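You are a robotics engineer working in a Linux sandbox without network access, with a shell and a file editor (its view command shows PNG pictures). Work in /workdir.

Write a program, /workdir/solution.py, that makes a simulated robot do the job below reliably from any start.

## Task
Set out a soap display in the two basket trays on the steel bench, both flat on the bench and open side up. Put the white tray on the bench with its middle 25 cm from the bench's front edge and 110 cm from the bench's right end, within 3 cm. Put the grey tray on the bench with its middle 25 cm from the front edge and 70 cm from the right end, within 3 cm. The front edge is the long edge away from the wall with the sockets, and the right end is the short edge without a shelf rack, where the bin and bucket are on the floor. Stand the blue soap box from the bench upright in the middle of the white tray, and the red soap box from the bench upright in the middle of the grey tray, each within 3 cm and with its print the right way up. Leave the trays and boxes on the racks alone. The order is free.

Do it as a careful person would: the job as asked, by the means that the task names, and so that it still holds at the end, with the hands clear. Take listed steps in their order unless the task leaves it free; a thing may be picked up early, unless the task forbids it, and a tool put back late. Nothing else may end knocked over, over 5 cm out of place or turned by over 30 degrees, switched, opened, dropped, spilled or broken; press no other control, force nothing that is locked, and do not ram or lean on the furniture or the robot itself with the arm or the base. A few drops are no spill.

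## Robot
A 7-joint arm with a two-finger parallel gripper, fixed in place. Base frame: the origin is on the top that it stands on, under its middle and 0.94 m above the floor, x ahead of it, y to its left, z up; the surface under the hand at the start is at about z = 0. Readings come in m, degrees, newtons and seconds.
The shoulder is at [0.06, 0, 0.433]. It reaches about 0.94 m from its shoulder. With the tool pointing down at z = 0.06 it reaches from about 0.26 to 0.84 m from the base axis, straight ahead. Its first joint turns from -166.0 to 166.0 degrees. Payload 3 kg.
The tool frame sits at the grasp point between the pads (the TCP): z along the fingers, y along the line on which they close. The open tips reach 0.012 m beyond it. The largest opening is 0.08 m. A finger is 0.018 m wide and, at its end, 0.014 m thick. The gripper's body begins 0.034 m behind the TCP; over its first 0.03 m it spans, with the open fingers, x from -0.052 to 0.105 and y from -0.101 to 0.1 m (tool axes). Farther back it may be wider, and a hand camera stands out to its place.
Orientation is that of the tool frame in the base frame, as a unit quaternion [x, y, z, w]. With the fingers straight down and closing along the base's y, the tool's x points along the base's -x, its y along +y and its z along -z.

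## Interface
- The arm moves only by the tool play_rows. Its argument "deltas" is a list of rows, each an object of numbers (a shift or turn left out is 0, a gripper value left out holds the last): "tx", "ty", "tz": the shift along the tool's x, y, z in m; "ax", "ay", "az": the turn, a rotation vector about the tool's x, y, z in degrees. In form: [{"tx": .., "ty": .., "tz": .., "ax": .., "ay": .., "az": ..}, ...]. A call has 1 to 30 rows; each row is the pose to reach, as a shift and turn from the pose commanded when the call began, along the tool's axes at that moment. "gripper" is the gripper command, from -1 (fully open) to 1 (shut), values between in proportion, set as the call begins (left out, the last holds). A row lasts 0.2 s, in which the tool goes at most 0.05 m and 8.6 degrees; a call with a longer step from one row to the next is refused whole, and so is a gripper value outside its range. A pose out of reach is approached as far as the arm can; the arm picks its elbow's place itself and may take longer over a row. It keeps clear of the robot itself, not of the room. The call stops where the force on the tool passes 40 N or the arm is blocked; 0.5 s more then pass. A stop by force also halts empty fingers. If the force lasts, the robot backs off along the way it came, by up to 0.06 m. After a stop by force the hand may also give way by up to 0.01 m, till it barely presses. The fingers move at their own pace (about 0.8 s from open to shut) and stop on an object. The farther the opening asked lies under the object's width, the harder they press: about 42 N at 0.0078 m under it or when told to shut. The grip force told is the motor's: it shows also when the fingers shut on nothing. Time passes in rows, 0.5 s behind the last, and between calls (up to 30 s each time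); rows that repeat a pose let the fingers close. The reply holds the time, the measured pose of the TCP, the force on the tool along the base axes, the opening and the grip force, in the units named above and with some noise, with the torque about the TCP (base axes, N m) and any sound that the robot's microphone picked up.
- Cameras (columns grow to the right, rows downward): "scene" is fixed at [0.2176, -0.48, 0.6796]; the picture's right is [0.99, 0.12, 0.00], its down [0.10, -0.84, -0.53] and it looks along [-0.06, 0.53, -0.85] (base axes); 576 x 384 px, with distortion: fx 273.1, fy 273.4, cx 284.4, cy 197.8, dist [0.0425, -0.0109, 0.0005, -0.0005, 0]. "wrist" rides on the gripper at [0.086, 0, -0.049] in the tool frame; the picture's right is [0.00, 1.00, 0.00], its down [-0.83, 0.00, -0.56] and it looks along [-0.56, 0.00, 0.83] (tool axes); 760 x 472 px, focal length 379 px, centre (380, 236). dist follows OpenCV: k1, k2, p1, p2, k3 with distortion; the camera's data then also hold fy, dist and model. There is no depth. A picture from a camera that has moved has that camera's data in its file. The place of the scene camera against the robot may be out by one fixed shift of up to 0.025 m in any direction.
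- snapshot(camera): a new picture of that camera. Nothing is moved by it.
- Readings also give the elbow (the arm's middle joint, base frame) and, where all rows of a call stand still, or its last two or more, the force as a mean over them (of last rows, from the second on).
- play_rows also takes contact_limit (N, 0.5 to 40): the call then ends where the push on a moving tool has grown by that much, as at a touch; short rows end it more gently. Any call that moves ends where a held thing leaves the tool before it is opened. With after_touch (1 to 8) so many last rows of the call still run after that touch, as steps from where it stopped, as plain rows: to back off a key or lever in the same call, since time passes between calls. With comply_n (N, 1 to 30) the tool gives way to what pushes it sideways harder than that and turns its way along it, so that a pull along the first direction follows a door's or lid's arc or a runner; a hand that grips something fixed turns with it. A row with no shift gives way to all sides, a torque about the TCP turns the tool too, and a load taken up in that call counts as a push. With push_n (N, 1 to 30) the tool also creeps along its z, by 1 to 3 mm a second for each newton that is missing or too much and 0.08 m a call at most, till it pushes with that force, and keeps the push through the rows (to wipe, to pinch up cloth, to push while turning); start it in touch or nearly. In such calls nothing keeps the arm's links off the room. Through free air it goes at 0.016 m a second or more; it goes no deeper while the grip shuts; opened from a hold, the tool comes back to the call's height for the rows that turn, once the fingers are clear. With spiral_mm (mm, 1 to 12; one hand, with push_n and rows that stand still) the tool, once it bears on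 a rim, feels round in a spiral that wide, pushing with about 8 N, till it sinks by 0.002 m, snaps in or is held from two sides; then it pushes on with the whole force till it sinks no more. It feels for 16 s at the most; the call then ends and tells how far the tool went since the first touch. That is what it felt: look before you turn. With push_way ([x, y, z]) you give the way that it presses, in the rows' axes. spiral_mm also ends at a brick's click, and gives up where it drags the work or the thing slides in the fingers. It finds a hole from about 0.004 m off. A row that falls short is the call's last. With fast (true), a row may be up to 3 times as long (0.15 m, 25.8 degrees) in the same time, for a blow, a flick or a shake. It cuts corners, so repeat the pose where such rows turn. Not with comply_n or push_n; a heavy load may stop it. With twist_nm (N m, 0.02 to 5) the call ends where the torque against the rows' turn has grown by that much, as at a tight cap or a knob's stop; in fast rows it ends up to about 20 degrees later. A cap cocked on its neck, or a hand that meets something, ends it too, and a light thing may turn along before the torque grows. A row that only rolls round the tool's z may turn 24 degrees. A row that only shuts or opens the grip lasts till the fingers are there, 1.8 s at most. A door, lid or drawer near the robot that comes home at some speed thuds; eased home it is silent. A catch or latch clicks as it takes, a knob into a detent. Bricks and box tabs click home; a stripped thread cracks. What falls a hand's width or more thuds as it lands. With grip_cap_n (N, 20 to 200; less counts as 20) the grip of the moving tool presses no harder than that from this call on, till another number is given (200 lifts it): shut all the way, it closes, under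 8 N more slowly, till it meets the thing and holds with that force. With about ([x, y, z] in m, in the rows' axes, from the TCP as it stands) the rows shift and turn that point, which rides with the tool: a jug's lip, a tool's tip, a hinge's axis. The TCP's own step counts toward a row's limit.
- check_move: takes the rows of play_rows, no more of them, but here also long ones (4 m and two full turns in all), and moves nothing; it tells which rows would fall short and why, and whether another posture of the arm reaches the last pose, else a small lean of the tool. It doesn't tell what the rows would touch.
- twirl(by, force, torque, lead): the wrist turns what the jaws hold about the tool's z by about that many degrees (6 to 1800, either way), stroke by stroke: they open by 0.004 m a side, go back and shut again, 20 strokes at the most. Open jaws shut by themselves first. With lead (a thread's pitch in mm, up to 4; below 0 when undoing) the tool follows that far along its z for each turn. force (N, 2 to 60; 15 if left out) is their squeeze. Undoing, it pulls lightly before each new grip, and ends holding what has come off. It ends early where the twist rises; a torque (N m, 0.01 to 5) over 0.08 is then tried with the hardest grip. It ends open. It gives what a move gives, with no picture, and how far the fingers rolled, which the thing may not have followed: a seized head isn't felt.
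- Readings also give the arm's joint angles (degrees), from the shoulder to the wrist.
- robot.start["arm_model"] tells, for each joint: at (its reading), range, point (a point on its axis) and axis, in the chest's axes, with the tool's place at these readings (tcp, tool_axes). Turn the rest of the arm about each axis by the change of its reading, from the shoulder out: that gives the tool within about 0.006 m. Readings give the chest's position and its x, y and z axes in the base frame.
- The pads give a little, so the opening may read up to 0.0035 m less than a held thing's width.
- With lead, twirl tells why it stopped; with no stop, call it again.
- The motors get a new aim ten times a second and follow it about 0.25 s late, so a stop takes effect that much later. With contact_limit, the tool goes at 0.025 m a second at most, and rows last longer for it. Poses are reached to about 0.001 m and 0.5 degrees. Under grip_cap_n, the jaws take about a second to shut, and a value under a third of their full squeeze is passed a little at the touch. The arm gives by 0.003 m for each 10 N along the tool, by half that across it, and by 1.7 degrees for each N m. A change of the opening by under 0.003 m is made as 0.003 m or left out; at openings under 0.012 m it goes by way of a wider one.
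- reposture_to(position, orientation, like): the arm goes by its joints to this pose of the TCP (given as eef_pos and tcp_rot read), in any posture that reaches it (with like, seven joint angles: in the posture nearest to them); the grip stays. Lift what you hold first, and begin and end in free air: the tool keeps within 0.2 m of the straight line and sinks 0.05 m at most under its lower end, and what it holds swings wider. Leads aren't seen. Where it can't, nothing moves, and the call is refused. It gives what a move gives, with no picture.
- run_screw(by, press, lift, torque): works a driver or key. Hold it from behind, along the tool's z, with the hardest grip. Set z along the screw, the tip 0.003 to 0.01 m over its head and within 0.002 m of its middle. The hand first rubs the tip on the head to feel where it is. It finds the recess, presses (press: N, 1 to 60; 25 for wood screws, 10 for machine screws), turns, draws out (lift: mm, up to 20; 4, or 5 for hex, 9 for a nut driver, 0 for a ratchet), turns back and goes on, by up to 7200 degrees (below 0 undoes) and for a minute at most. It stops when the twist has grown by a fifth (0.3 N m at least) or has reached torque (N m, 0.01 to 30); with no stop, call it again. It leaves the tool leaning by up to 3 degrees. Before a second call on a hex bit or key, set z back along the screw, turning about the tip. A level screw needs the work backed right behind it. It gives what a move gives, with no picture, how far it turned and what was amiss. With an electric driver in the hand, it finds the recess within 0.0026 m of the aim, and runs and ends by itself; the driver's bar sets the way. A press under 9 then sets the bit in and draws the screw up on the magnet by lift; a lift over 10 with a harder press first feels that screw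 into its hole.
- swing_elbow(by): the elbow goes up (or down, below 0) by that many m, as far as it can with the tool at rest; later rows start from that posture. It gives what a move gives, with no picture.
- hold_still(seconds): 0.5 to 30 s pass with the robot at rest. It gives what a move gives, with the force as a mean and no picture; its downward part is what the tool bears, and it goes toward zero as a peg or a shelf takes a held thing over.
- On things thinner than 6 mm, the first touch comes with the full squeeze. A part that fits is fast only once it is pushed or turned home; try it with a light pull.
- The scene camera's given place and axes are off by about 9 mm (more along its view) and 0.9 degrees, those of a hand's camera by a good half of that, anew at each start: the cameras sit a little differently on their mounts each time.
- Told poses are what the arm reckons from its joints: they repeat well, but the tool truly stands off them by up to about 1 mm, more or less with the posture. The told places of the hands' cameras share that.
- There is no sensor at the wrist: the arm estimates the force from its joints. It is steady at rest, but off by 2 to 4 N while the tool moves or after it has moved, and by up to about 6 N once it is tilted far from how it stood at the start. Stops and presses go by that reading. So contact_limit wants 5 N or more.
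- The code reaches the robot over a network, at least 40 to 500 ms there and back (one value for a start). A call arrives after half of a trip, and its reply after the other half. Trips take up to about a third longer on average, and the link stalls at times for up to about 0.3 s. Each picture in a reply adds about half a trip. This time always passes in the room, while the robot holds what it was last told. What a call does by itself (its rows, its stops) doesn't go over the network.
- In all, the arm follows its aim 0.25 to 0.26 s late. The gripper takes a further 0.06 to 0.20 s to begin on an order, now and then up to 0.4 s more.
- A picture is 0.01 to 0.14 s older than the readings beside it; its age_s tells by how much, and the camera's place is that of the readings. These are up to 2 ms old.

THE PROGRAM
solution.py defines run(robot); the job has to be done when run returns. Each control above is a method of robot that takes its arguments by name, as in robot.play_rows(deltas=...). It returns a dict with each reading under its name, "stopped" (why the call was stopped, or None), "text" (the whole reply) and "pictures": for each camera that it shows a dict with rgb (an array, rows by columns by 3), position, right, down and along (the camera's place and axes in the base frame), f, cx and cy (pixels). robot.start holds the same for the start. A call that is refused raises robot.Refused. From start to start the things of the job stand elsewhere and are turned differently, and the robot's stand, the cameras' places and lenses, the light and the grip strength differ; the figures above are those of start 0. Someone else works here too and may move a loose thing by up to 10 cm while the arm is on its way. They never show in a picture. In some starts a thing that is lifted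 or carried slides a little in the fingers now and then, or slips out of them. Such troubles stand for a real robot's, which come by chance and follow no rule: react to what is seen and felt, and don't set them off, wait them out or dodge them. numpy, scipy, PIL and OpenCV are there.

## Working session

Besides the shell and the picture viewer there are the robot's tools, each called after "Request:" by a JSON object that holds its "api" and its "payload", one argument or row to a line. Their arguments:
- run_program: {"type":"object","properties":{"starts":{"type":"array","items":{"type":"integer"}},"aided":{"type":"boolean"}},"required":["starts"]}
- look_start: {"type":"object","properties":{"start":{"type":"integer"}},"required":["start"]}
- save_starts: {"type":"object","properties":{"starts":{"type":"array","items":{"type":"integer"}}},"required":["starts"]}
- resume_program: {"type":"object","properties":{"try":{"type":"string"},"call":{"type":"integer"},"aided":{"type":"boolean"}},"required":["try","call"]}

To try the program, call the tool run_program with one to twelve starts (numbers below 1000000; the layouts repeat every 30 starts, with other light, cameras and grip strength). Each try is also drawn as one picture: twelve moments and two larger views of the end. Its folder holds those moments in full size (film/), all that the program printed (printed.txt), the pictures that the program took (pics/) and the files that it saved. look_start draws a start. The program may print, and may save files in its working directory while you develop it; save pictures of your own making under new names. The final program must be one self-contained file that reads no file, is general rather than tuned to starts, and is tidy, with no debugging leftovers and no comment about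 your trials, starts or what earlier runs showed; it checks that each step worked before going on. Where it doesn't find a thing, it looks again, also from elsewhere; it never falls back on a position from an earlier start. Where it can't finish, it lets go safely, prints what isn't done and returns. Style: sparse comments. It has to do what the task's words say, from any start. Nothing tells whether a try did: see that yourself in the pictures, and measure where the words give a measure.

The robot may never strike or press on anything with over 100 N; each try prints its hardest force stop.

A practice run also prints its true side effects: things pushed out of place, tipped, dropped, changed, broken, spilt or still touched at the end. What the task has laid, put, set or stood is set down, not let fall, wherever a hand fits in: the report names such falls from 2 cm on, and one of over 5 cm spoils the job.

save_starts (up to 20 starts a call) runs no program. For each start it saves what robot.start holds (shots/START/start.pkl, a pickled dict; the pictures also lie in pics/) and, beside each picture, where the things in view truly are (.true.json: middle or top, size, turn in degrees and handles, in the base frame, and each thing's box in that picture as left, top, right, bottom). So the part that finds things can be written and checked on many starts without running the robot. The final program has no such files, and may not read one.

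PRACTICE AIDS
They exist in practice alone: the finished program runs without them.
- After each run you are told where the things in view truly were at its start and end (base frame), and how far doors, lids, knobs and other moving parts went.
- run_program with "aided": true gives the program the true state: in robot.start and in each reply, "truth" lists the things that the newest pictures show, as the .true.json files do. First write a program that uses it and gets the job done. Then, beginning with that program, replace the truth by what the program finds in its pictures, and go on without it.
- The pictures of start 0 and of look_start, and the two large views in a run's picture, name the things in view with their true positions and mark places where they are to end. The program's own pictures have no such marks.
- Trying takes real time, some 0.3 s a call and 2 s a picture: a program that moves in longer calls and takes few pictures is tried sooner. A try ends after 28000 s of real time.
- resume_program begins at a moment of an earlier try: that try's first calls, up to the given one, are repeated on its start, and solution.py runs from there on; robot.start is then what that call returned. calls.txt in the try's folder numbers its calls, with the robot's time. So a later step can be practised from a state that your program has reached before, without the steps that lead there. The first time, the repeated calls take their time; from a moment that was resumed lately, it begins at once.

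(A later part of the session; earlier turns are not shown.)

Request:
{"api": "run_program", "payload": {
  "starts": [9002,9035,9068,9101,9134,9167,9200,9233,9266,9299]
}}

```text
start 9002: the program ran to its end; ended at 237 s after 122 calls; force stops 0; side effects: none; picture: runs/035_start9002/film.png
truly, at the start (base frame, m): basket tray middle [0.366, 0.257, 0.038], turned 10.0 degrees; stocking bench top top [0.627, 0.273, 0.0], turned 0.0 degrees; basket tray middle [0.821, 0.18, 0.038], turned -10.0 degrees; soap box middle [0.477, -0.019, 0.038], turned 0.0 degrees; tray top [0.366, 0.257, 0.003], turned 10.0 degrees; soap box middle [0.658, -0.136, 0.038], turned 0.0 degrees; grey tray top [0.821, 0.18, 0.003], turned -10.0 degrees
truly, at the end (base frame, m): basket tray middle [0.376, 0.074, 0.038], turned 0.0 degrees; stocking bench top top [0.627, 0.273, 0.0], turned 0.0 degrees; basket tray middle [0.781, 0.074, 0.038], turned -1.0 degrees; soap box middle [0.377, 0.073, 0.041], turned 0.0 degrees; soap box middle [0.78, 0.076, 0.041], turned -1.0 degrees
truly, parts that move: price checker switch turns from 8 (shut) to -8 (open) degrees: 8 at the start, 8 to 8 on the way, 8 at the end; kitchen scale tare button slides from 0 (shut) to 2 (open) mm: -0 at the start, -0 to -0 on the way, -0 at the end; print key slides from 0 (shut) to 3 (open) mm: -0 at the start, -0 to -0 on the way, -0 at the end; printer switch turns from 8 (shut) to -8 (open) degrees: 8 at the start, 8 to 8 on the way, 8 at the end; printer lid turns from 0 (shut) to 100 (open) degrees: -0 at the start, -0 to -0 on the way, -0 at the end
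Done: both trays are in place, each with its box upright in the middle.

start 9035: the program ran to its end; ended at 327 s after 177 calls; force stops 0; side effects: none; picture: runs/035_start9035/film.png
truly, at the start (base frame, m): basket tray middle [0.373, 0.166, 0.038], turned 10.0 degrees; stocking bench top top [0.627, 0.273, 0.0], turned 0.0 degrees; basket tray middle [0.86, 0.144, 0.038], turned -10.0 degrees; soap box middle [0.42, -0.12, 0.038], turned 0.0 degrees; tray top [0.373, 0.166, 0.003], turned 10.0 degrees; soap box middle [0.669, -0.117, 0.038], turned 0.0 degrees; grey tray top [0.86, 0.144, 0.003], turned -10.0 degrees; top drawer unit drawer middle [0.23, 0.075, -0.187], slid to 0.0 (shut 0.0, open 0.465)
truly, at the end (base frame, m): basket tray middle [0.372, 0.073, 0.038], turned 1.0 degrees; stocking bench top top [0.627, 0.273, 0.0], turned 0.0 degrees; basket tray middle [0.776, 0.073, 0.038], turned 0.0 degrees; soap box middle [0.374, 0.072, 0.041], turned 0.0 degrees; tray top [0.372, 0.073, 0.003], turned 1.0 degrees; soap box middle [0.774, 0.075, 0.041], turned 0.0 degrees; grey tray top [0.776, 0.073, 0.003], turned 0.0 degrees
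truly, parts that move: top drawer unit drawer slides from 0 (shut) to 465 (open) mm: 0 at the start, 0 to 0 on the way, 0 at the end; second drawer unit drawer slides from 0 (shut) to 465 (open) mm: 0 at the start, 0 to 0 on the way, 0 at the end; printer switch turns from 8 (shut) to -8 (open) degrees: 8 at the start, 8 to 8 on the way, 8 at the end
Done: both trays are in place, each with its box upright in the middle.

start 9068: the program ran to its end; ended at 259 s after 132 calls; force stops 0; side effects: none; picture: runs/035_start9068/film.png
truly, at the start (base frame, m): basket tray middle [0.401, 0.196, 0.038], turned 10.0 degrees; stocking bench top top [0.677, 0.323, 0.0], turned 0.0 degrees; basket tray middle [0.899, 0.175, 0.038], turned -10.0 degrees; soap box middle [0.447, -0.042, 0.038], turned 0.0 degrees; tray top [0.401, 0.196, 0.003], turned 10.0 degrees; soap box middle [0.812, -0.063, 0.038], turned 0.0 degrees; grey tray top [0.899, 0.175, 0.003], turned -10.0 degrees
truly, at the end (base frame, m): basket tray middle [0.417, 0.124, 0.038], turned 1.0 degrees; stocking bench top top [0.677, 0.323, 0.0], turned 0.0 degrees; basket tray middle [0.823, 0.124, 0.038], turned 0.0 degrees; soap box middle [0.419, 0.125, 0.041], turned 1.0 degrees; tray top [0.417, 0.124, 0.003], turned 1.0 degrees; soap box middle [0.822, 0.125, 0.041], turned 0.0 degrees; grey tray top [0.823, 0.124, 0.003], turned 0.0 degrees
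truly, parts that move: top drawer unit drawer slides from 0 (shut) to 465 (open) mm: 0 at the start, 0 to 0 on the way, 0 at the end; second drawer unit drawer slides from 0 (shut) to 465 (open) mm: 0 at the start, 0 to 0 on the way, 0 at the end; price checker switch turns from 8 (shut) to -8 (open) degrees: 8 at the start, 8 to 8 on the way, 8 at the end; printer switch turns from 8 (shut) to -8 (open) degrees: 8 at the start, 8 to 8 on the way, 8 at the end
Done: both trays are in place, each with its box upright in the middle.

start 9101: the program ran to its end; ended at 265 s after 132 calls; force stops 0; side effects: none; picture: runs/035_start9101/film.png
truly, at the start (base frame, m): basket tray middle [0.333, 0.297, 0.038], turned 10.0 degrees; stocking bench top top [0.677, 0.323, 0.0], turned 0.0 degrees; basket tray middle [0.87, 0.25, 0.038], turned -10.0 degrees; soap box middle [0.524, -0.023, 0.038], turned 0.0 degrees; tray top [0.333, 0.297, 0.003], turned 10.0 degrees; soap box middle [0.734, -0.069, 0.038], turned 0.0 degrees; grey tray top [0.87, 0.25, 0.003], turned -10.0 degrees
truly, at the end (base frame, m): basket tray middle [0.426, 0.124, 0.038], turned 1.0 degrees; stocking bench top top [0.677, 0.323, 0.0], turned 0.0 degrees; basket tray middle [0.827, 0.123, 0.038], turned 1.0 degrees; soap box middle [0.428, 0.122, 0.041], turned 1.0 degrees; tray top [0.426, 0.124, 0.003], turned 1.0 degrees; soap box middle [0.826, 0.127, 0.041], turned 1.0 degrees; grey tray top [0.827, 0.123, 0.003], turned 1.0 degrees
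truly, parts that move: top drawer unit drawer slides from 0 (shut) to 465 (open) mm: 0 at the start, 0 to 0 on the way, 0 at the end; second drawer unit drawer slides from 0 (shut) to 465 (open) mm: 0 at the start, 0 to 0 on the way, 0 at the end; price checker switch turns from 8 (shut) to -8 (open) degrees: 8 at the start, 8 to 8 on the way, 8 at the end; printer lid turns from 0 (shut) to 100 (open) degrees: -0 at the start, -0 to -0 on the way, -0 at the end; kitchen scale tare button slides from 0 (shut) to 2 (open) mm: -0 at the start, -0 to -0 on the way, -0 at the end
Done: both trays are in place, each with its box upright in the middle.

start 9134: the program ran to its end; ended at 252 s after 121 calls; force stops 0; side effects: none; picture: runs/035_start9134/film.png
truly, at the start (base frame, m): basket tray middle [0.344, 0.125, 0.038], turned 10.0 degrees; stocking bench top top [0.677, 0.223, 0.0], turned 0.0 degrees; basket tray middle [0.879, 0.177, 0.038], turned -10.0 degrees; soap box middle [0.545, -0.132, 0.038], turned 0.0 degrees; tray top [0.344, 0.125, 0.003], turned 10.0 degrees; soap box middle [0.812, -0.195, 0.038], turned 0.0 degrees; grey tray top [0.879, 0.177, 0.003], turned -10.0 degrees
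truly, at the end (base frame, m): basket tray middle [0.418, 0.024, 0.038], turned 2.0 degrees; stocking bench top top [0.677, 0.223, 0.0], turned 0.0 degrees; basket tray middle [0.822, 0.024, 0.038], turned 0.0 degrees; soap box middle [0.419, 0.023, 0.041], turned 1.0 degrees; tray top [0.418, 0.024, 0.003], turned 2.0 degrees; soap box middle [0.821, 0.025, 0.041], turned 0.0 degrees; grey tray top [0.822, 0.024, 0.003], turned 0.0 degrees
truly, parts that move: top drawer unit drawer slides from 0 (shut) to 465 (open) mm: 0 at the start, 0 to 0 on the way, 0 at the end; second drawer unit drawer slides from 0 (shut) to 465 (open) mm: 0 at the start, 0 to 0 on the way, 0 at the end; price checker switch turns from 8 (shut) to -8 (open) degrees: 8 at the start, 8 to 8 on the way, 8 at the end; print key slides from 0 (shut) to 3 (open) mm: -0 at the start, -0 to -0 on the way, -0 at the end; printer switch turns from 8 (shut) to -8 (open) degrees: 8 at the start, 8 to 8 on the way, 8 at the end; printer lid turns from 0 (shut) to 100 (open) degrees: -0 at the start, -0 to -0 on the way, -0 at the end
Done: both trays are in place, each with its box upright in the middle.

start 9167: the program ran to its end; ended at 262 s after 132 calls; force stops 0; side effects: none; picture: runs/035_start9167/film.png
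truly, at the start (base frame, m): basket tray middle [0.781, 0.444, 0.038], turned -125.0 degrees; stocking bench top top [0.634, 0.248, 0.0], turned -135.0 degrees; basket tray middle [0.452, 0.129, 0.038], turned -145.0 degrees; soap box middle [0.558, 0.572, 0.038], turned -135.0 degrees; tray top [0.781, 0.444, 0.003], turned -125.0 degrees; soap box middle [0.274, 0.493, 0.038], turned -135.0 degrees; grey tray top [0.452, 0.129, 0.003], turned -145.0 degrees; price checker switch middle [0.794, 0.094, 0.06], turned to 8.0 degrees (shut 8.0, open -8.0); print key middle [0.667, -0.073, 0.081], slid to -0.0 (shut 0.0, open 0.003); label printer middle [0.666, -0.115, 0.038], turned -135.0 degrees
truly, at the end (base frame, m): basket tray middle [0.671, 0.562, 0.038], turned -136.0 degrees; stocking bench top top [0.634, 0.248, 0.0], turned -135.0 degrees; basket tray middle [0.386, 0.281, 0.038], turned -136.0 degrees; soap box middle [0.67, 0.562, 0.041], turned -137.0 degrees; soap box middle [0.388, 0.28, 0.041], turned -136.0 degrees
truly, parts that move: price checker switch turns from 8 (shut) to -8 (open) degrees: 8 at the start, 8 to 8 on the way, 8 at the end; print key slides from 0 (shut) to 3 (open) mm: -0 at the start, -0 to -0 on the way, -0 at the end; printer lid turns from 0 (shut) to 100 (open) degrees: -0 at the start, -0 to -0 on the way, -0 at the end; kitchen scale tare button slides from 0 (shut) to 2 (open) mm: -0 at the start, -0 to -0 on the way, -0 at the end; printer switch turns from 8 (shut) to -8 (open) degrees: 8 at the start, 8 to 8 on the way, 8 at the end
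Done: both trays are in place, each with its box upright in the middle.

start 9200: the program ran to its end; ended at 239 s after 115 calls; force stops 0; side effects: none; picture: runs/035_start9200/film.png
truly, at the start (base frame, m): basket tray middle [0.363, 0.204, 0.038], turned 10.0 degrees; stocking bench top top [0.577, 0.323, 0.0], turned 0.0 degrees; basket tray middle [0.81, 0.182, 0.038], turned -10.0 degrees; soap box middle [0.421, -0.027, 0.038], turned 0.0 degrees; tray top [0.363, 0.204, 0.003], turned 10.0 degrees; soap box middle [0.669, -0.049, 0.038], turned 0.0 degrees; grey tray top [0.81, 0.182, 0.003], turned -10.0 degrees
truly, at the end (base frame, m): basket tray middle [0.338, 0.123, 0.038], turned 0.0 degrees; stocking bench top top [0.577, 0.323, 0.0], turned 0.0 degrees; basket tray middle [0.729, 0.122, 0.038], turned -2.0 degrees; soap box middle [0.338, 0.123, 0.041], turned 0.0 degrees; tray top [0.338, 0.123, 0.003], turned 0.0 degrees; soap box middle [0.728, 0.123, 0.041], turned -2.0 degrees; grey tray top [0.729, 0.122, 0.003], turned -2.0 degrees
truly, parts that move: top drawer unit drawer slides from 0 (shut) to 465 (open) mm: 0 at the start, 0 to 0 on the way, 0 at the end; price checker switch turns from 8 (shut) to -8 (open) degrees: 8 at the start, 8 to 8 on the way, 8 at the end; second drawer unit drawer slides from 0 (shut) to 465 (open) mm: 0 at the start, 0 to 0 on the way, 0 at the end
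Done: both trays are in place, each with its box upright in the middle.

start 9233: the program ran to its end; ended at 298 s after 143 calls; force stops 0; side effects: none; picture: runs/035_start9233/film.png
truly, at the start (base frame, m): basket tray middle [0.379, 0.261, 0.038], turned 10.0 degrees; stocking bench top top [0.677, 0.323, 0.0], turned 0.0 degrees; basket tray middle [0.855, 0.272, 0.038], turned -10.0 degrees; soap box middle [0.456, -0.032, 0.038], turned 0.0 degrees; tray top [0.379, 0.261, 0.003], turned 10.0 degrees; soap box middle [0.726, -0.065, 0.038], turned 0.0 degrees; grey tray top [0.855, 0.272, 0.003], turned -10.0 degrees; price checker middle [0.535, 0.595, 0.095], turned 0.0 degrees; kitchen scale middle [0.175, 0.645, 0.009], turned 0.0 degrees
truly, at the end (base frame, m): basket tray middle [0.379, 0.261, 0.038], turned 10.0 degrees; stocking bench top top [0.677, 0.323, 0.0], turned 0.0 degrees; basket tray middle [0.878, 0.434, 0.051], turned -5.0 degrees; soap box middle [0.381, 0.259, 0.041], turned 10.0 degrees; tray top [0.379, 0.261, 0.003], turned 10.0 degrees; soap box middle [0.819, 0.26, 0.038], turned -5.0 degrees; grey tray top [0.878, 0.437, 0.016], turned -5.0 degrees
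truly, parts that move: top drawer unit drawer slides from 0 (shut) to 465 (open) mm: 0 at the start, 0 to 0 on the way, 0 at the end; second drawer unit drawer slides from 0 (shut) to 465 (open) mm: 0 at the start, 0 to 0 on the way, 0 at the end; price checker switch turns from 8 (shut) to -8 (open) degrees: 8 at the start, 8 to 8 on the way, 8 at the end; print key slides from 0 (shut) to 3 (open) mm: -0 at the start, -0 to -0 on the way, -0 at the end
Stopped: Trouble('could not find a tray')
Not done: the display is not set out, or could not be checked

start 9266: the program ran to its end; ended at 235 s after 121 calls; force stops 0; side effects: none; picture: runs/035_start9266/film.png
truly, at the start (base frame, m): basket tray middle [0.353, 0.161, 0.038], turned 10.0 degrees; stocking bench top top [0.677, 0.223, 0.0], turned 0.0 degrees; basket tray middle [0.892, 0.134, 0.038], turned -10.0 degrees; soap box middle [0.476, -0.072, 0.038], turned 0.0 degrees; tray top [0.353, 0.161, 0.003], turned 10.0 degrees; soap box middle [0.769, -0.161, 0.038], turned 0.0 degrees; grey tray top [0.892, 0.134, 0.003], turned -10.0 degrees
truly, at the end (base frame, m): basket tray middle [0.416, 0.023, 0.038], turned 2.0 degrees; stocking bench top top [0.677, 0.223, 0.0], turned 0.0 degrees; basket tray middle [0.82, 0.024, 0.038], turned 0.0 degrees; soap box middle [0.416, 0.021, 0.041], turned 2.0 degrees; tray top [0.416, 0.023, 0.003], turned 2.0 degrees; soap box middle [0.818, 0.023, 0.041], turned 0.0 degrees; grey tray top [0.82, 0.024, 0.003], turned 0.0 degrees
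truly, parts that move: kitchen scale tare button slides from 0 (shut) to 2 (open) mm: -0 at the start, -0 to -0 on the way, -0 at the end
Done: both trays are in place, each with its box upright in the middle.

start 9299: the program ran to its end; ended at 278 s after 140 calls; force stops 0; side effects: none; picture: runs/035_start9299/film.png
truly, at the start (base frame, m): basket tray middle [0.373, 0.247, 0.038], turned 10.0 degrees; stocking bench top top [0.627, 0.273, 0.0], turned 0.0 degrees; basket tray middle [0.831, 0.168, 0.038], turned -10.0 degrees; soap box middle [0.439, -0.119, 0.038], turned 0.0 degrees; tray top [0.373, 0.247, 0.003], turned 10.0 degrees; soap box middle [0.666, -0.117, 0.038], turned 0.0 degrees; grey tray top [0.831, 0.168, 0.003], turned -10.0 degrees; price checker middle [0.485, 0.545, 0.095], turned 0.0 degrees
truly, at the end (base frame, m): basket tray middle [0.374, 0.07, 0.038], turned 0.0 degrees; stocking bench top top [0.627, 0.273, 0.0], turned 0.0 degrees; basket tray middle [0.777, 0.072, 0.038], turned -1.0 degrees; soap box middle [0.373, 0.071, 0.041], turned 1.0 degrees; tray top [0.374, 0.07, 0.003], turned 0.0 degrees; soap box middle [0.775, 0.074, 0.041], turned -1.0 degrees; grey tray top [0.777, 0.072, 0.003], turned -1.0 degrees
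truly, parts that move: top drawer unit drawer slides from 0 (shut) to 465 (open) mm: 0 at the start, 0 to 0 on the way, 0 at the end; second drawer unit drawer slides from 0 (shut) to 465 (open) mm: 0 at the start, 0 to 0 on the way, 0 at the end
Done: both trays are in place, each with its box upright in the middle.
```

```bash
cd /workdir; ls runs/035_start9233; cat runs/035_start9233/printed.txt; cat runs/035_start9233/calls.txt | cut -c1-200 | tail -80
```

```text
calls.txt
film
film.png
pics
printed.txt
solution.py
Stopped: Trouble('could not find a tray')
Not done: the display is not set out, or could not be checked
64 132.6 s reposture_to
65 133.5 s play_rows
66 133.8 s snapshot
67 136.2 s reposture_to
68 137.2 s play_rows
69 137.5 s snapshot
70 143.5 s reposture_to
71 145.9 s play_rows
72 146.9 s play_rows
73 147.2 s snapshot
74 151.7 s play_rows
75 153.9 s play_rows
76 157.1 s play_rows
77 159.6 s play_rows
78 161.6 s play_rows
79 163.4 s play_rows
80 165.0 s reposture_to
81 166.0 s play_rows
82 166.3 s snapshot
83 168.7 s reposture_to
84 169.6 s play_rows
85 169.9 s snapshot
86 176.5 s reposture_to
87 177.5 s play_rows
88 177.8 s snapshot
89 181.2 s reposture_to
90 182.2 s play_rows
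91 182.4 s snapshot
92 186.0 s reposture_to
93 186.9 s play_rows
94 187.2 s snapshot
95 190.9 s reposture_to
96 193.3 s play_rows
97 194.3 s play_rows
98 194.6 s snapshot
99 198.3 s play_rows
100 204.9 s play_rows
101 208.2 s play_rows
102 212.8 s play_rows
103 215.2 s play_rows
104 217.6 s play_rows
105 219.6 s play_rows
106 221.7 s play_rows
107 223.4 s reposture_to
108 224.4 s play_rows
109 224.7 s snapshot
110 227.1 s reposture_to
111 228.1 s play_rows
112 228.4 s snapshot
113 234.6 s reposture_to
114 236.9 s play_rows
115 237.9 s play_rows
116 238.2 s snapshot
117 241.9 s play_rows
118 248.5 s play_rows
119 251.8 s play_rows
120 253.6 s play_rows
121 255.6 s play_rows
122 261.3 s play_rows
123 263.2 s play_rows
124 265.3 s play_rows
125 267.4 s play_rows
126 269.1 s reposture_to
127 270.0 s play_rows
128 270.3 s snapshot
129 272.7 s reposture_to
130 273.7 s play_rows
131 274.0 s snapshot
132 279.9 s reposture_to
133 280.9 s play_rows
134 281.2 s snapshot
135 283.9 s reposture_to
136 284.9 s play_rows
137 285.2 s snapshot
138 292.8 s reposture_to
139 293.8 s play_rows
140 294.0 s snapshot
141 296.5 s reposture_to
142 297.5 s play_rows
143 297.8 s snapshot
```

```bash
cd /workdir; cat parts/f_job.py
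```

```text
# ---------------------------------------------------------------- the job

class Job:
    def __init__(self, robot):
        self.arm = Arm(robot)
        self.bench = None
        self.scene = None
        self.set_down = set()
        self.failed = []
        self.doubted = np.zeros(3)

    def view_of(self, target, bearing, back, z):
        """A picture of the target from `back` metres off, looking `bearing` degrees to the left of straight out."""
        way = turn("z", azimuth(target) + bearing)[:, 0]
        angle = azimuth(target - back * way)
        radius = np.clip(flat_distance(target - back * way, SHOULDER), 0.35, 0.62 if z > 0.4 else 0.68)
        toward = target - around_shoulder(angle, radius, 0) + 0.09 * way
        roll = np.clip(wrap(heading(toward + 0.1 * way) - angle), -100, 100)
        ahead = toward @ turn("z", angle + roll)[:, 0]
        return self.arm.look_from(angle, radius, z, roll, np.clip(heading([z + 0.05, ahead]) - 27, -28, 25))

    def recalibrate(self, views, things=()):
        known = self.arm.camera_offset
        self.arm.camera_offset = calibrate(views, things, np.zeros(6) if known is None else known)
        for view in views:
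            view.mask_fingers(10)

    def survey_front(self):
        sweeps = (((40, 0.36, 0.58, 0, -14), (20, 0.42, 0.50, 55, -18), (0, 0.45, 0.60, 0, -10),
                   (-20, 0.42, 0.50, -55, -18), (-40, 0.36, 0.58, 0, -14)),
                  ((-45, 0.45, 0.55, -25, -5), (-10, 0.55, 0.50, 40, -10), (10, 0.55, 0.50, -40, -10),
                   (45, 0.45, 0.55, 25, -5)))
        views = []
        for sweep in sweeps:
            order = 1 if azimuth(self.arm.pose[0]) * sweep[0][0] > 0 else -1
            views += [self.arm.look_from(*pose) for pose in sweep[::order]]
            self.recalibrate(views)
            if front := find_front(views):
                return front, views
        raise Trouble("the bench's front edge was not found")

    def survey_end(self, front, views):
        """Looks for the right end close by and far off; first where the front edge suggests that it is."""
        right = front.yaw
        near = ((right + 108, 0.40, 0.55, -70, -12), (right + 98, 0.36, 0.50, -15, -25), (right + 115, 0.42, 0.60, -95, -5))
        far = ((right + 15, 0.62, 0.55, 0, 15), (right + 4, 0.60, 0.48, 15, 20), (right + 22, 0.58, 0.62, -20, 10))
        groups = [[(wrap(angle), *rest) for angle, *rest in group if abs(wrap(angle)) < 125] for group in (near, far)]
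        ahead = front.span[1] - front.local(SHOULDER)[0] > 0.5
        for group in groups[::-1] if ahead else groups:
            for count, pose in enumerate(group, 1):
                views.append(self.arm.look_from(*pose))
                if count >= 2 and (bench := find_right_end(front, views)):
                    return bench
        raise Trouble("the bench's right end was not found")

    def survey(self):
        front, views = self.survey_front()
        self.bench = self.survey_end(front, views)
        middle = self.work_area()
        views += [self.view_of(middle.p, bearing, 0.05, 0.52) for bearing in (80, -80)]
        views += self.overviews(0)
        self.recalibrate(views)
        self.bench = fit(self.bench, views)
        self.look_round(views[-4:])
        self.recalibrate(views, [self.bench, *self.scene.things.values()])
        front = fit(Edge(self.bench.p, self.bench.R, span=self.bench.span), views)
        self.bench = find_right_end(front, views) or fit(self.bench, views)
        self.look_round(views[-4:])

    def work_area(self):
        return Body(np.mean([self.bench.goal(c).p for c in PLACES], axis=0) + self.bench.R @ [0, 0.05, 0], self.bench.R)

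    def overviews(self, variant):
        """One picture over each tray's place; each variant looks from elsewhere, so that glare falls elsewhere."""
        bearing, back, z = ((0, 0.14, 0.52), (-60, 0.14, 0.56), (45, 0.22, 0.46))[variant]
        places = [self.bench.goal(c).p + self.bench.R @ [0, 0.03, 0] for c in PLACES]
        places.sort(key=lambda p: flat_distance(p, self.arm.pose[0]))
        return [self.view_of(p, bearing, back, z) for p in places]

    def look_round(self, views=None):
        """Finds both trays and both boxes afresh, looking again from elsewhere if one is missing."""
        area, self.scene = self.work_area(), None
        views = views or self.overviews(0)
        for variant in (1, 2, None):
            trays = find_trays(views, area, (0.45, 0.25))[:2]
            boxes = {n: find_box(views, n, painted_spots(views, n, area, (0.6, 0.32)), trays) for n in TRAY_OF}
            boxes = {n: box for n, box in boxes.items() if box and box.quality > (0.56 if variant else 0.42)}
            if len(trays) == 2 and len(boxes) == 2:
                break
            if variant is None:
                missing = [f"the {n} box" for n in TRAY_OF if n not in boxes] + ["a tray"] * (len(trays) < 2)
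                raise Trouble("could not find " + " and ".join(missing))
            views = views[-2:] + self.overviews(variant)
        trays = sorted((fit(t, views, boxes.values()) for t in trays), key=lambda t: -whiteness(t, views))
        boxes = {n: self.with_its_top(box, views, trays) for n, box in boxes.items()}
        self.scene = Scene(self.bench, {"white": trays[0], "grey": trays[1], **boxes}, self.failed)

    def with_its_top(self, box, views, trays):
        """Tells a box's printed top from its plain bottom, from close by where that is in doubt."""
        if abs(box.R[2, 1]) > 0.7 or (box.upright and print_on(box, 1, views, trays) > PRINTED):
            return box
        across = heading(box.R[:, 2]) - azimuth(box.p)
        bearings = (-90, 0, 90) if box.upright else (across, across + 180)
        views = [self.view_of(at_height(box.p, 0), bearing, 0.16 if box.upright else 0.21, 0.32) for bearing in bearings]
        top, bottom = (print_on(box, side, views, trays) for side in (1, -1))
        if top and bottom:
            right = top > bottom
        else:
            right = top > PRINTED if top else bottom < PRINTED
        return box if right else replace(box, R=box.R @ turn("x", 180))

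    def close_in(self, step):
        """Hovers by the grip and takes a close look. False if the thing is no longer there."""
        thing = step.path[0]
        p, R = step.grip.on(thing)
        back = max(step.grip.depth + 0.031, (p[2] - 0.106) / R[2, 2])
        if not self.arm.travel(p - back * R[:, 2], R, gripper=gripper_value(step.grip.opening)):
            self.failed.append((p, R))
            return False
        # A stretch of rim tells only where it lies between the fingers.
        freedom, in_view = (np.r_[R[:2, 1], 0, 0, 0, 0][None], 0.06) if step.name in PLACES else (ON_THE_FLAT, 0.5)
        seen = fit(thing, [self.arm.look()], self.scene.others(step.name), freedom, in_view=in_view)
        if seen.quality > 0.55 and np.linalg.norm(step.grip.on(seen)[0] - p) < 0.01:
            self.scene.things[step.name] = seen
            return True
        found_there_again = np.linalg.norm(self.doubted - thing.p) < 0.006
        self.doubted = thing.p
        return found_there_again

    def holding(self, step):
        width = 0.006 if step.name in PLACES else 2 * np.abs(step.grip.R[:, 1]) @ BOX_HALF
        return max(0.001, width - 0.006) < self.arm.gap < width + (0.01 if step.name in PLACES else 0.003)

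    def take(self, step):
        """Feels its way to the grip and shuts the fingers. Gives the grip as it turned out, or None."""
        thing = self.scene.things[step.name]
        p, R = step.grip.on(thing)
        stages = [self.arm.pose] + [(p - d * R[:, 2], R) for d in (step.grip.depth + 0.018, step.grip.depth + 0.007, 0)]
        self.arm.follow([pose for a, b, pace in zip(stages, stages[1:], (0.005, 0.002, 0.005))
                         for pose in straight(a, b, pace)], contact_limit=8)
        short = float((p - self.arm.pose[0]) @ R[:, 2])
        if short < max(0.005, step.grip.depth - 0.008):
            self.arm.grip(0.0)
            if self.holding(step):
                return replace(step.grip, p=step.grip.p - short * step.grip.R[:, 2])
        self.failed.append((p, R))
        return None

    def let_go(self, opening):
        self.arm.grip(opening)
        p, R = self.arm.pose
        self.arm.line(p - 0.065 * R[:, 2], step=0.015)

    def carry(self, step, poses):
        return self.arm.follow(through([self.arm.pose] + poses, 0.02)) and self.holding(step) and self.arm.is_at(*poses[-1])

    def lower(self, step, poses):
        """Takes the box down along the poses till it bears. False if it was lost, or rests on something high."""
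        standing = poses[-1][0][2]
        self.arm.follow(through([self.arm.pose] + poses[:-1], 0.005), contact_limit=8)
        for limit in (6, 9):
            if self.holding(step) and self.arm.pose[0][2] > standing + 0.005:
                self.arm.line(at_height(self.arm.pose[0], standing - 0.012), step=0.003, contact_limit=limit)
        return self.holding(step) and self.arm.pose[0][2] < standing + 0.035

    def move_box(self, step):
        start = step.path[0]
        shift = np.r_[self.scene.things[step.name].p - start.p, 0, 0, 0]
        path = [place.nudged(shift) if flat_distance(place.p, start.p) < 0.001 else place for place in step.path]
        descent = len(path) - np.argmax([round(place.bottom, 3) for place in path[::-1]])
        self.set_down.discard(step.name)
        if not (grip := self.take(step)):
            return
        poses = [grip.on(place) for place in path]
        if self.carry(step, poses[1:descent]) and self.lower(step, poses[descent:]):
            if start.upright:
                self.set_down.add(step.name)
        elif self.holding(step):
            self.failed.append(poses[-1])
            reached = 1 + np.argmin([np.linalg.norm(p - self.arm.pose[0]) for p, _ in poses[1:-1]])
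            if not (self.carry(step, poses[reached:0:-1]) and self.lower(step, poses[:1])) and self.holding(step):
                self.put_down()

    def put_down(self):
        self.arm.line(at_height(self.arm.pose[0], 0.03), step=0.004, contact_limit=8)

    def slide(self, step):
        if grip := self.take(step):
            path = self.scene.things[step.name].way_to(step.path[-1], 0.008, 1.5)
            if not self.arm.follow([grip.on(place) for place in path], contact_limit=20):
                self.failed.append(self.arm.pose)

    def waiting(self, within=0.014):
        return [n for n in TRAY_OF if n not in self.set_down or not self.scene.box_placed(n, within)]

    def work(self):
        self.survey()
        for _ in range(50):
            if not self.waiting() and all(self.scene.tray_placed(n, 0.01) for n in PLACES):
                return
            step = next_step(self.scene, self.waiting())
            if step is None and not self.failed:
                raise Trouble("no safe move is left")
            if step is None:
                self.failed.clear()
            elif self.close_in(step):
                (self.slide if step.name in PLACES else self.move_box)(step)
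                self.let_go(step.grip.opening)
            self.look_round()

    def stand_clear(self):
        """Sets down whatever is still held and takes the hand away."""
        if self.arm.reading["gripper_force"] > 10:
            if self.arm.gap > 0.03:
                self.put_down()
            self.let_go(min(0.08, self.arm.gap + 0.03))
        self.arm.withdraw()

    def left_undone(self):
        if self.scene is None:
            return ["the display is not set out, or could not be checked"]
        return ([f"the {n} tray is not in its place" for n in PLACES if not self.scene.tray_placed(n, 0.02)]
                + [f"the {n} box has not been stood in the middle of the {TRAY_OF[n]} tray" for n in self.waiting(0.026)])


def run(robot):
    job = Job(robot)
    try:
        job.work()
    except Exception as reason:  # whatever went wrong, the hand has to let go safely
        print(f"Stopped: {reason!r}")
    job.stand_clear()
    left = job.left_undone()
    print("Not done: " + "; ".join(left) if left else "Done: both trays are in place, each with its box upright in the middle.")
```

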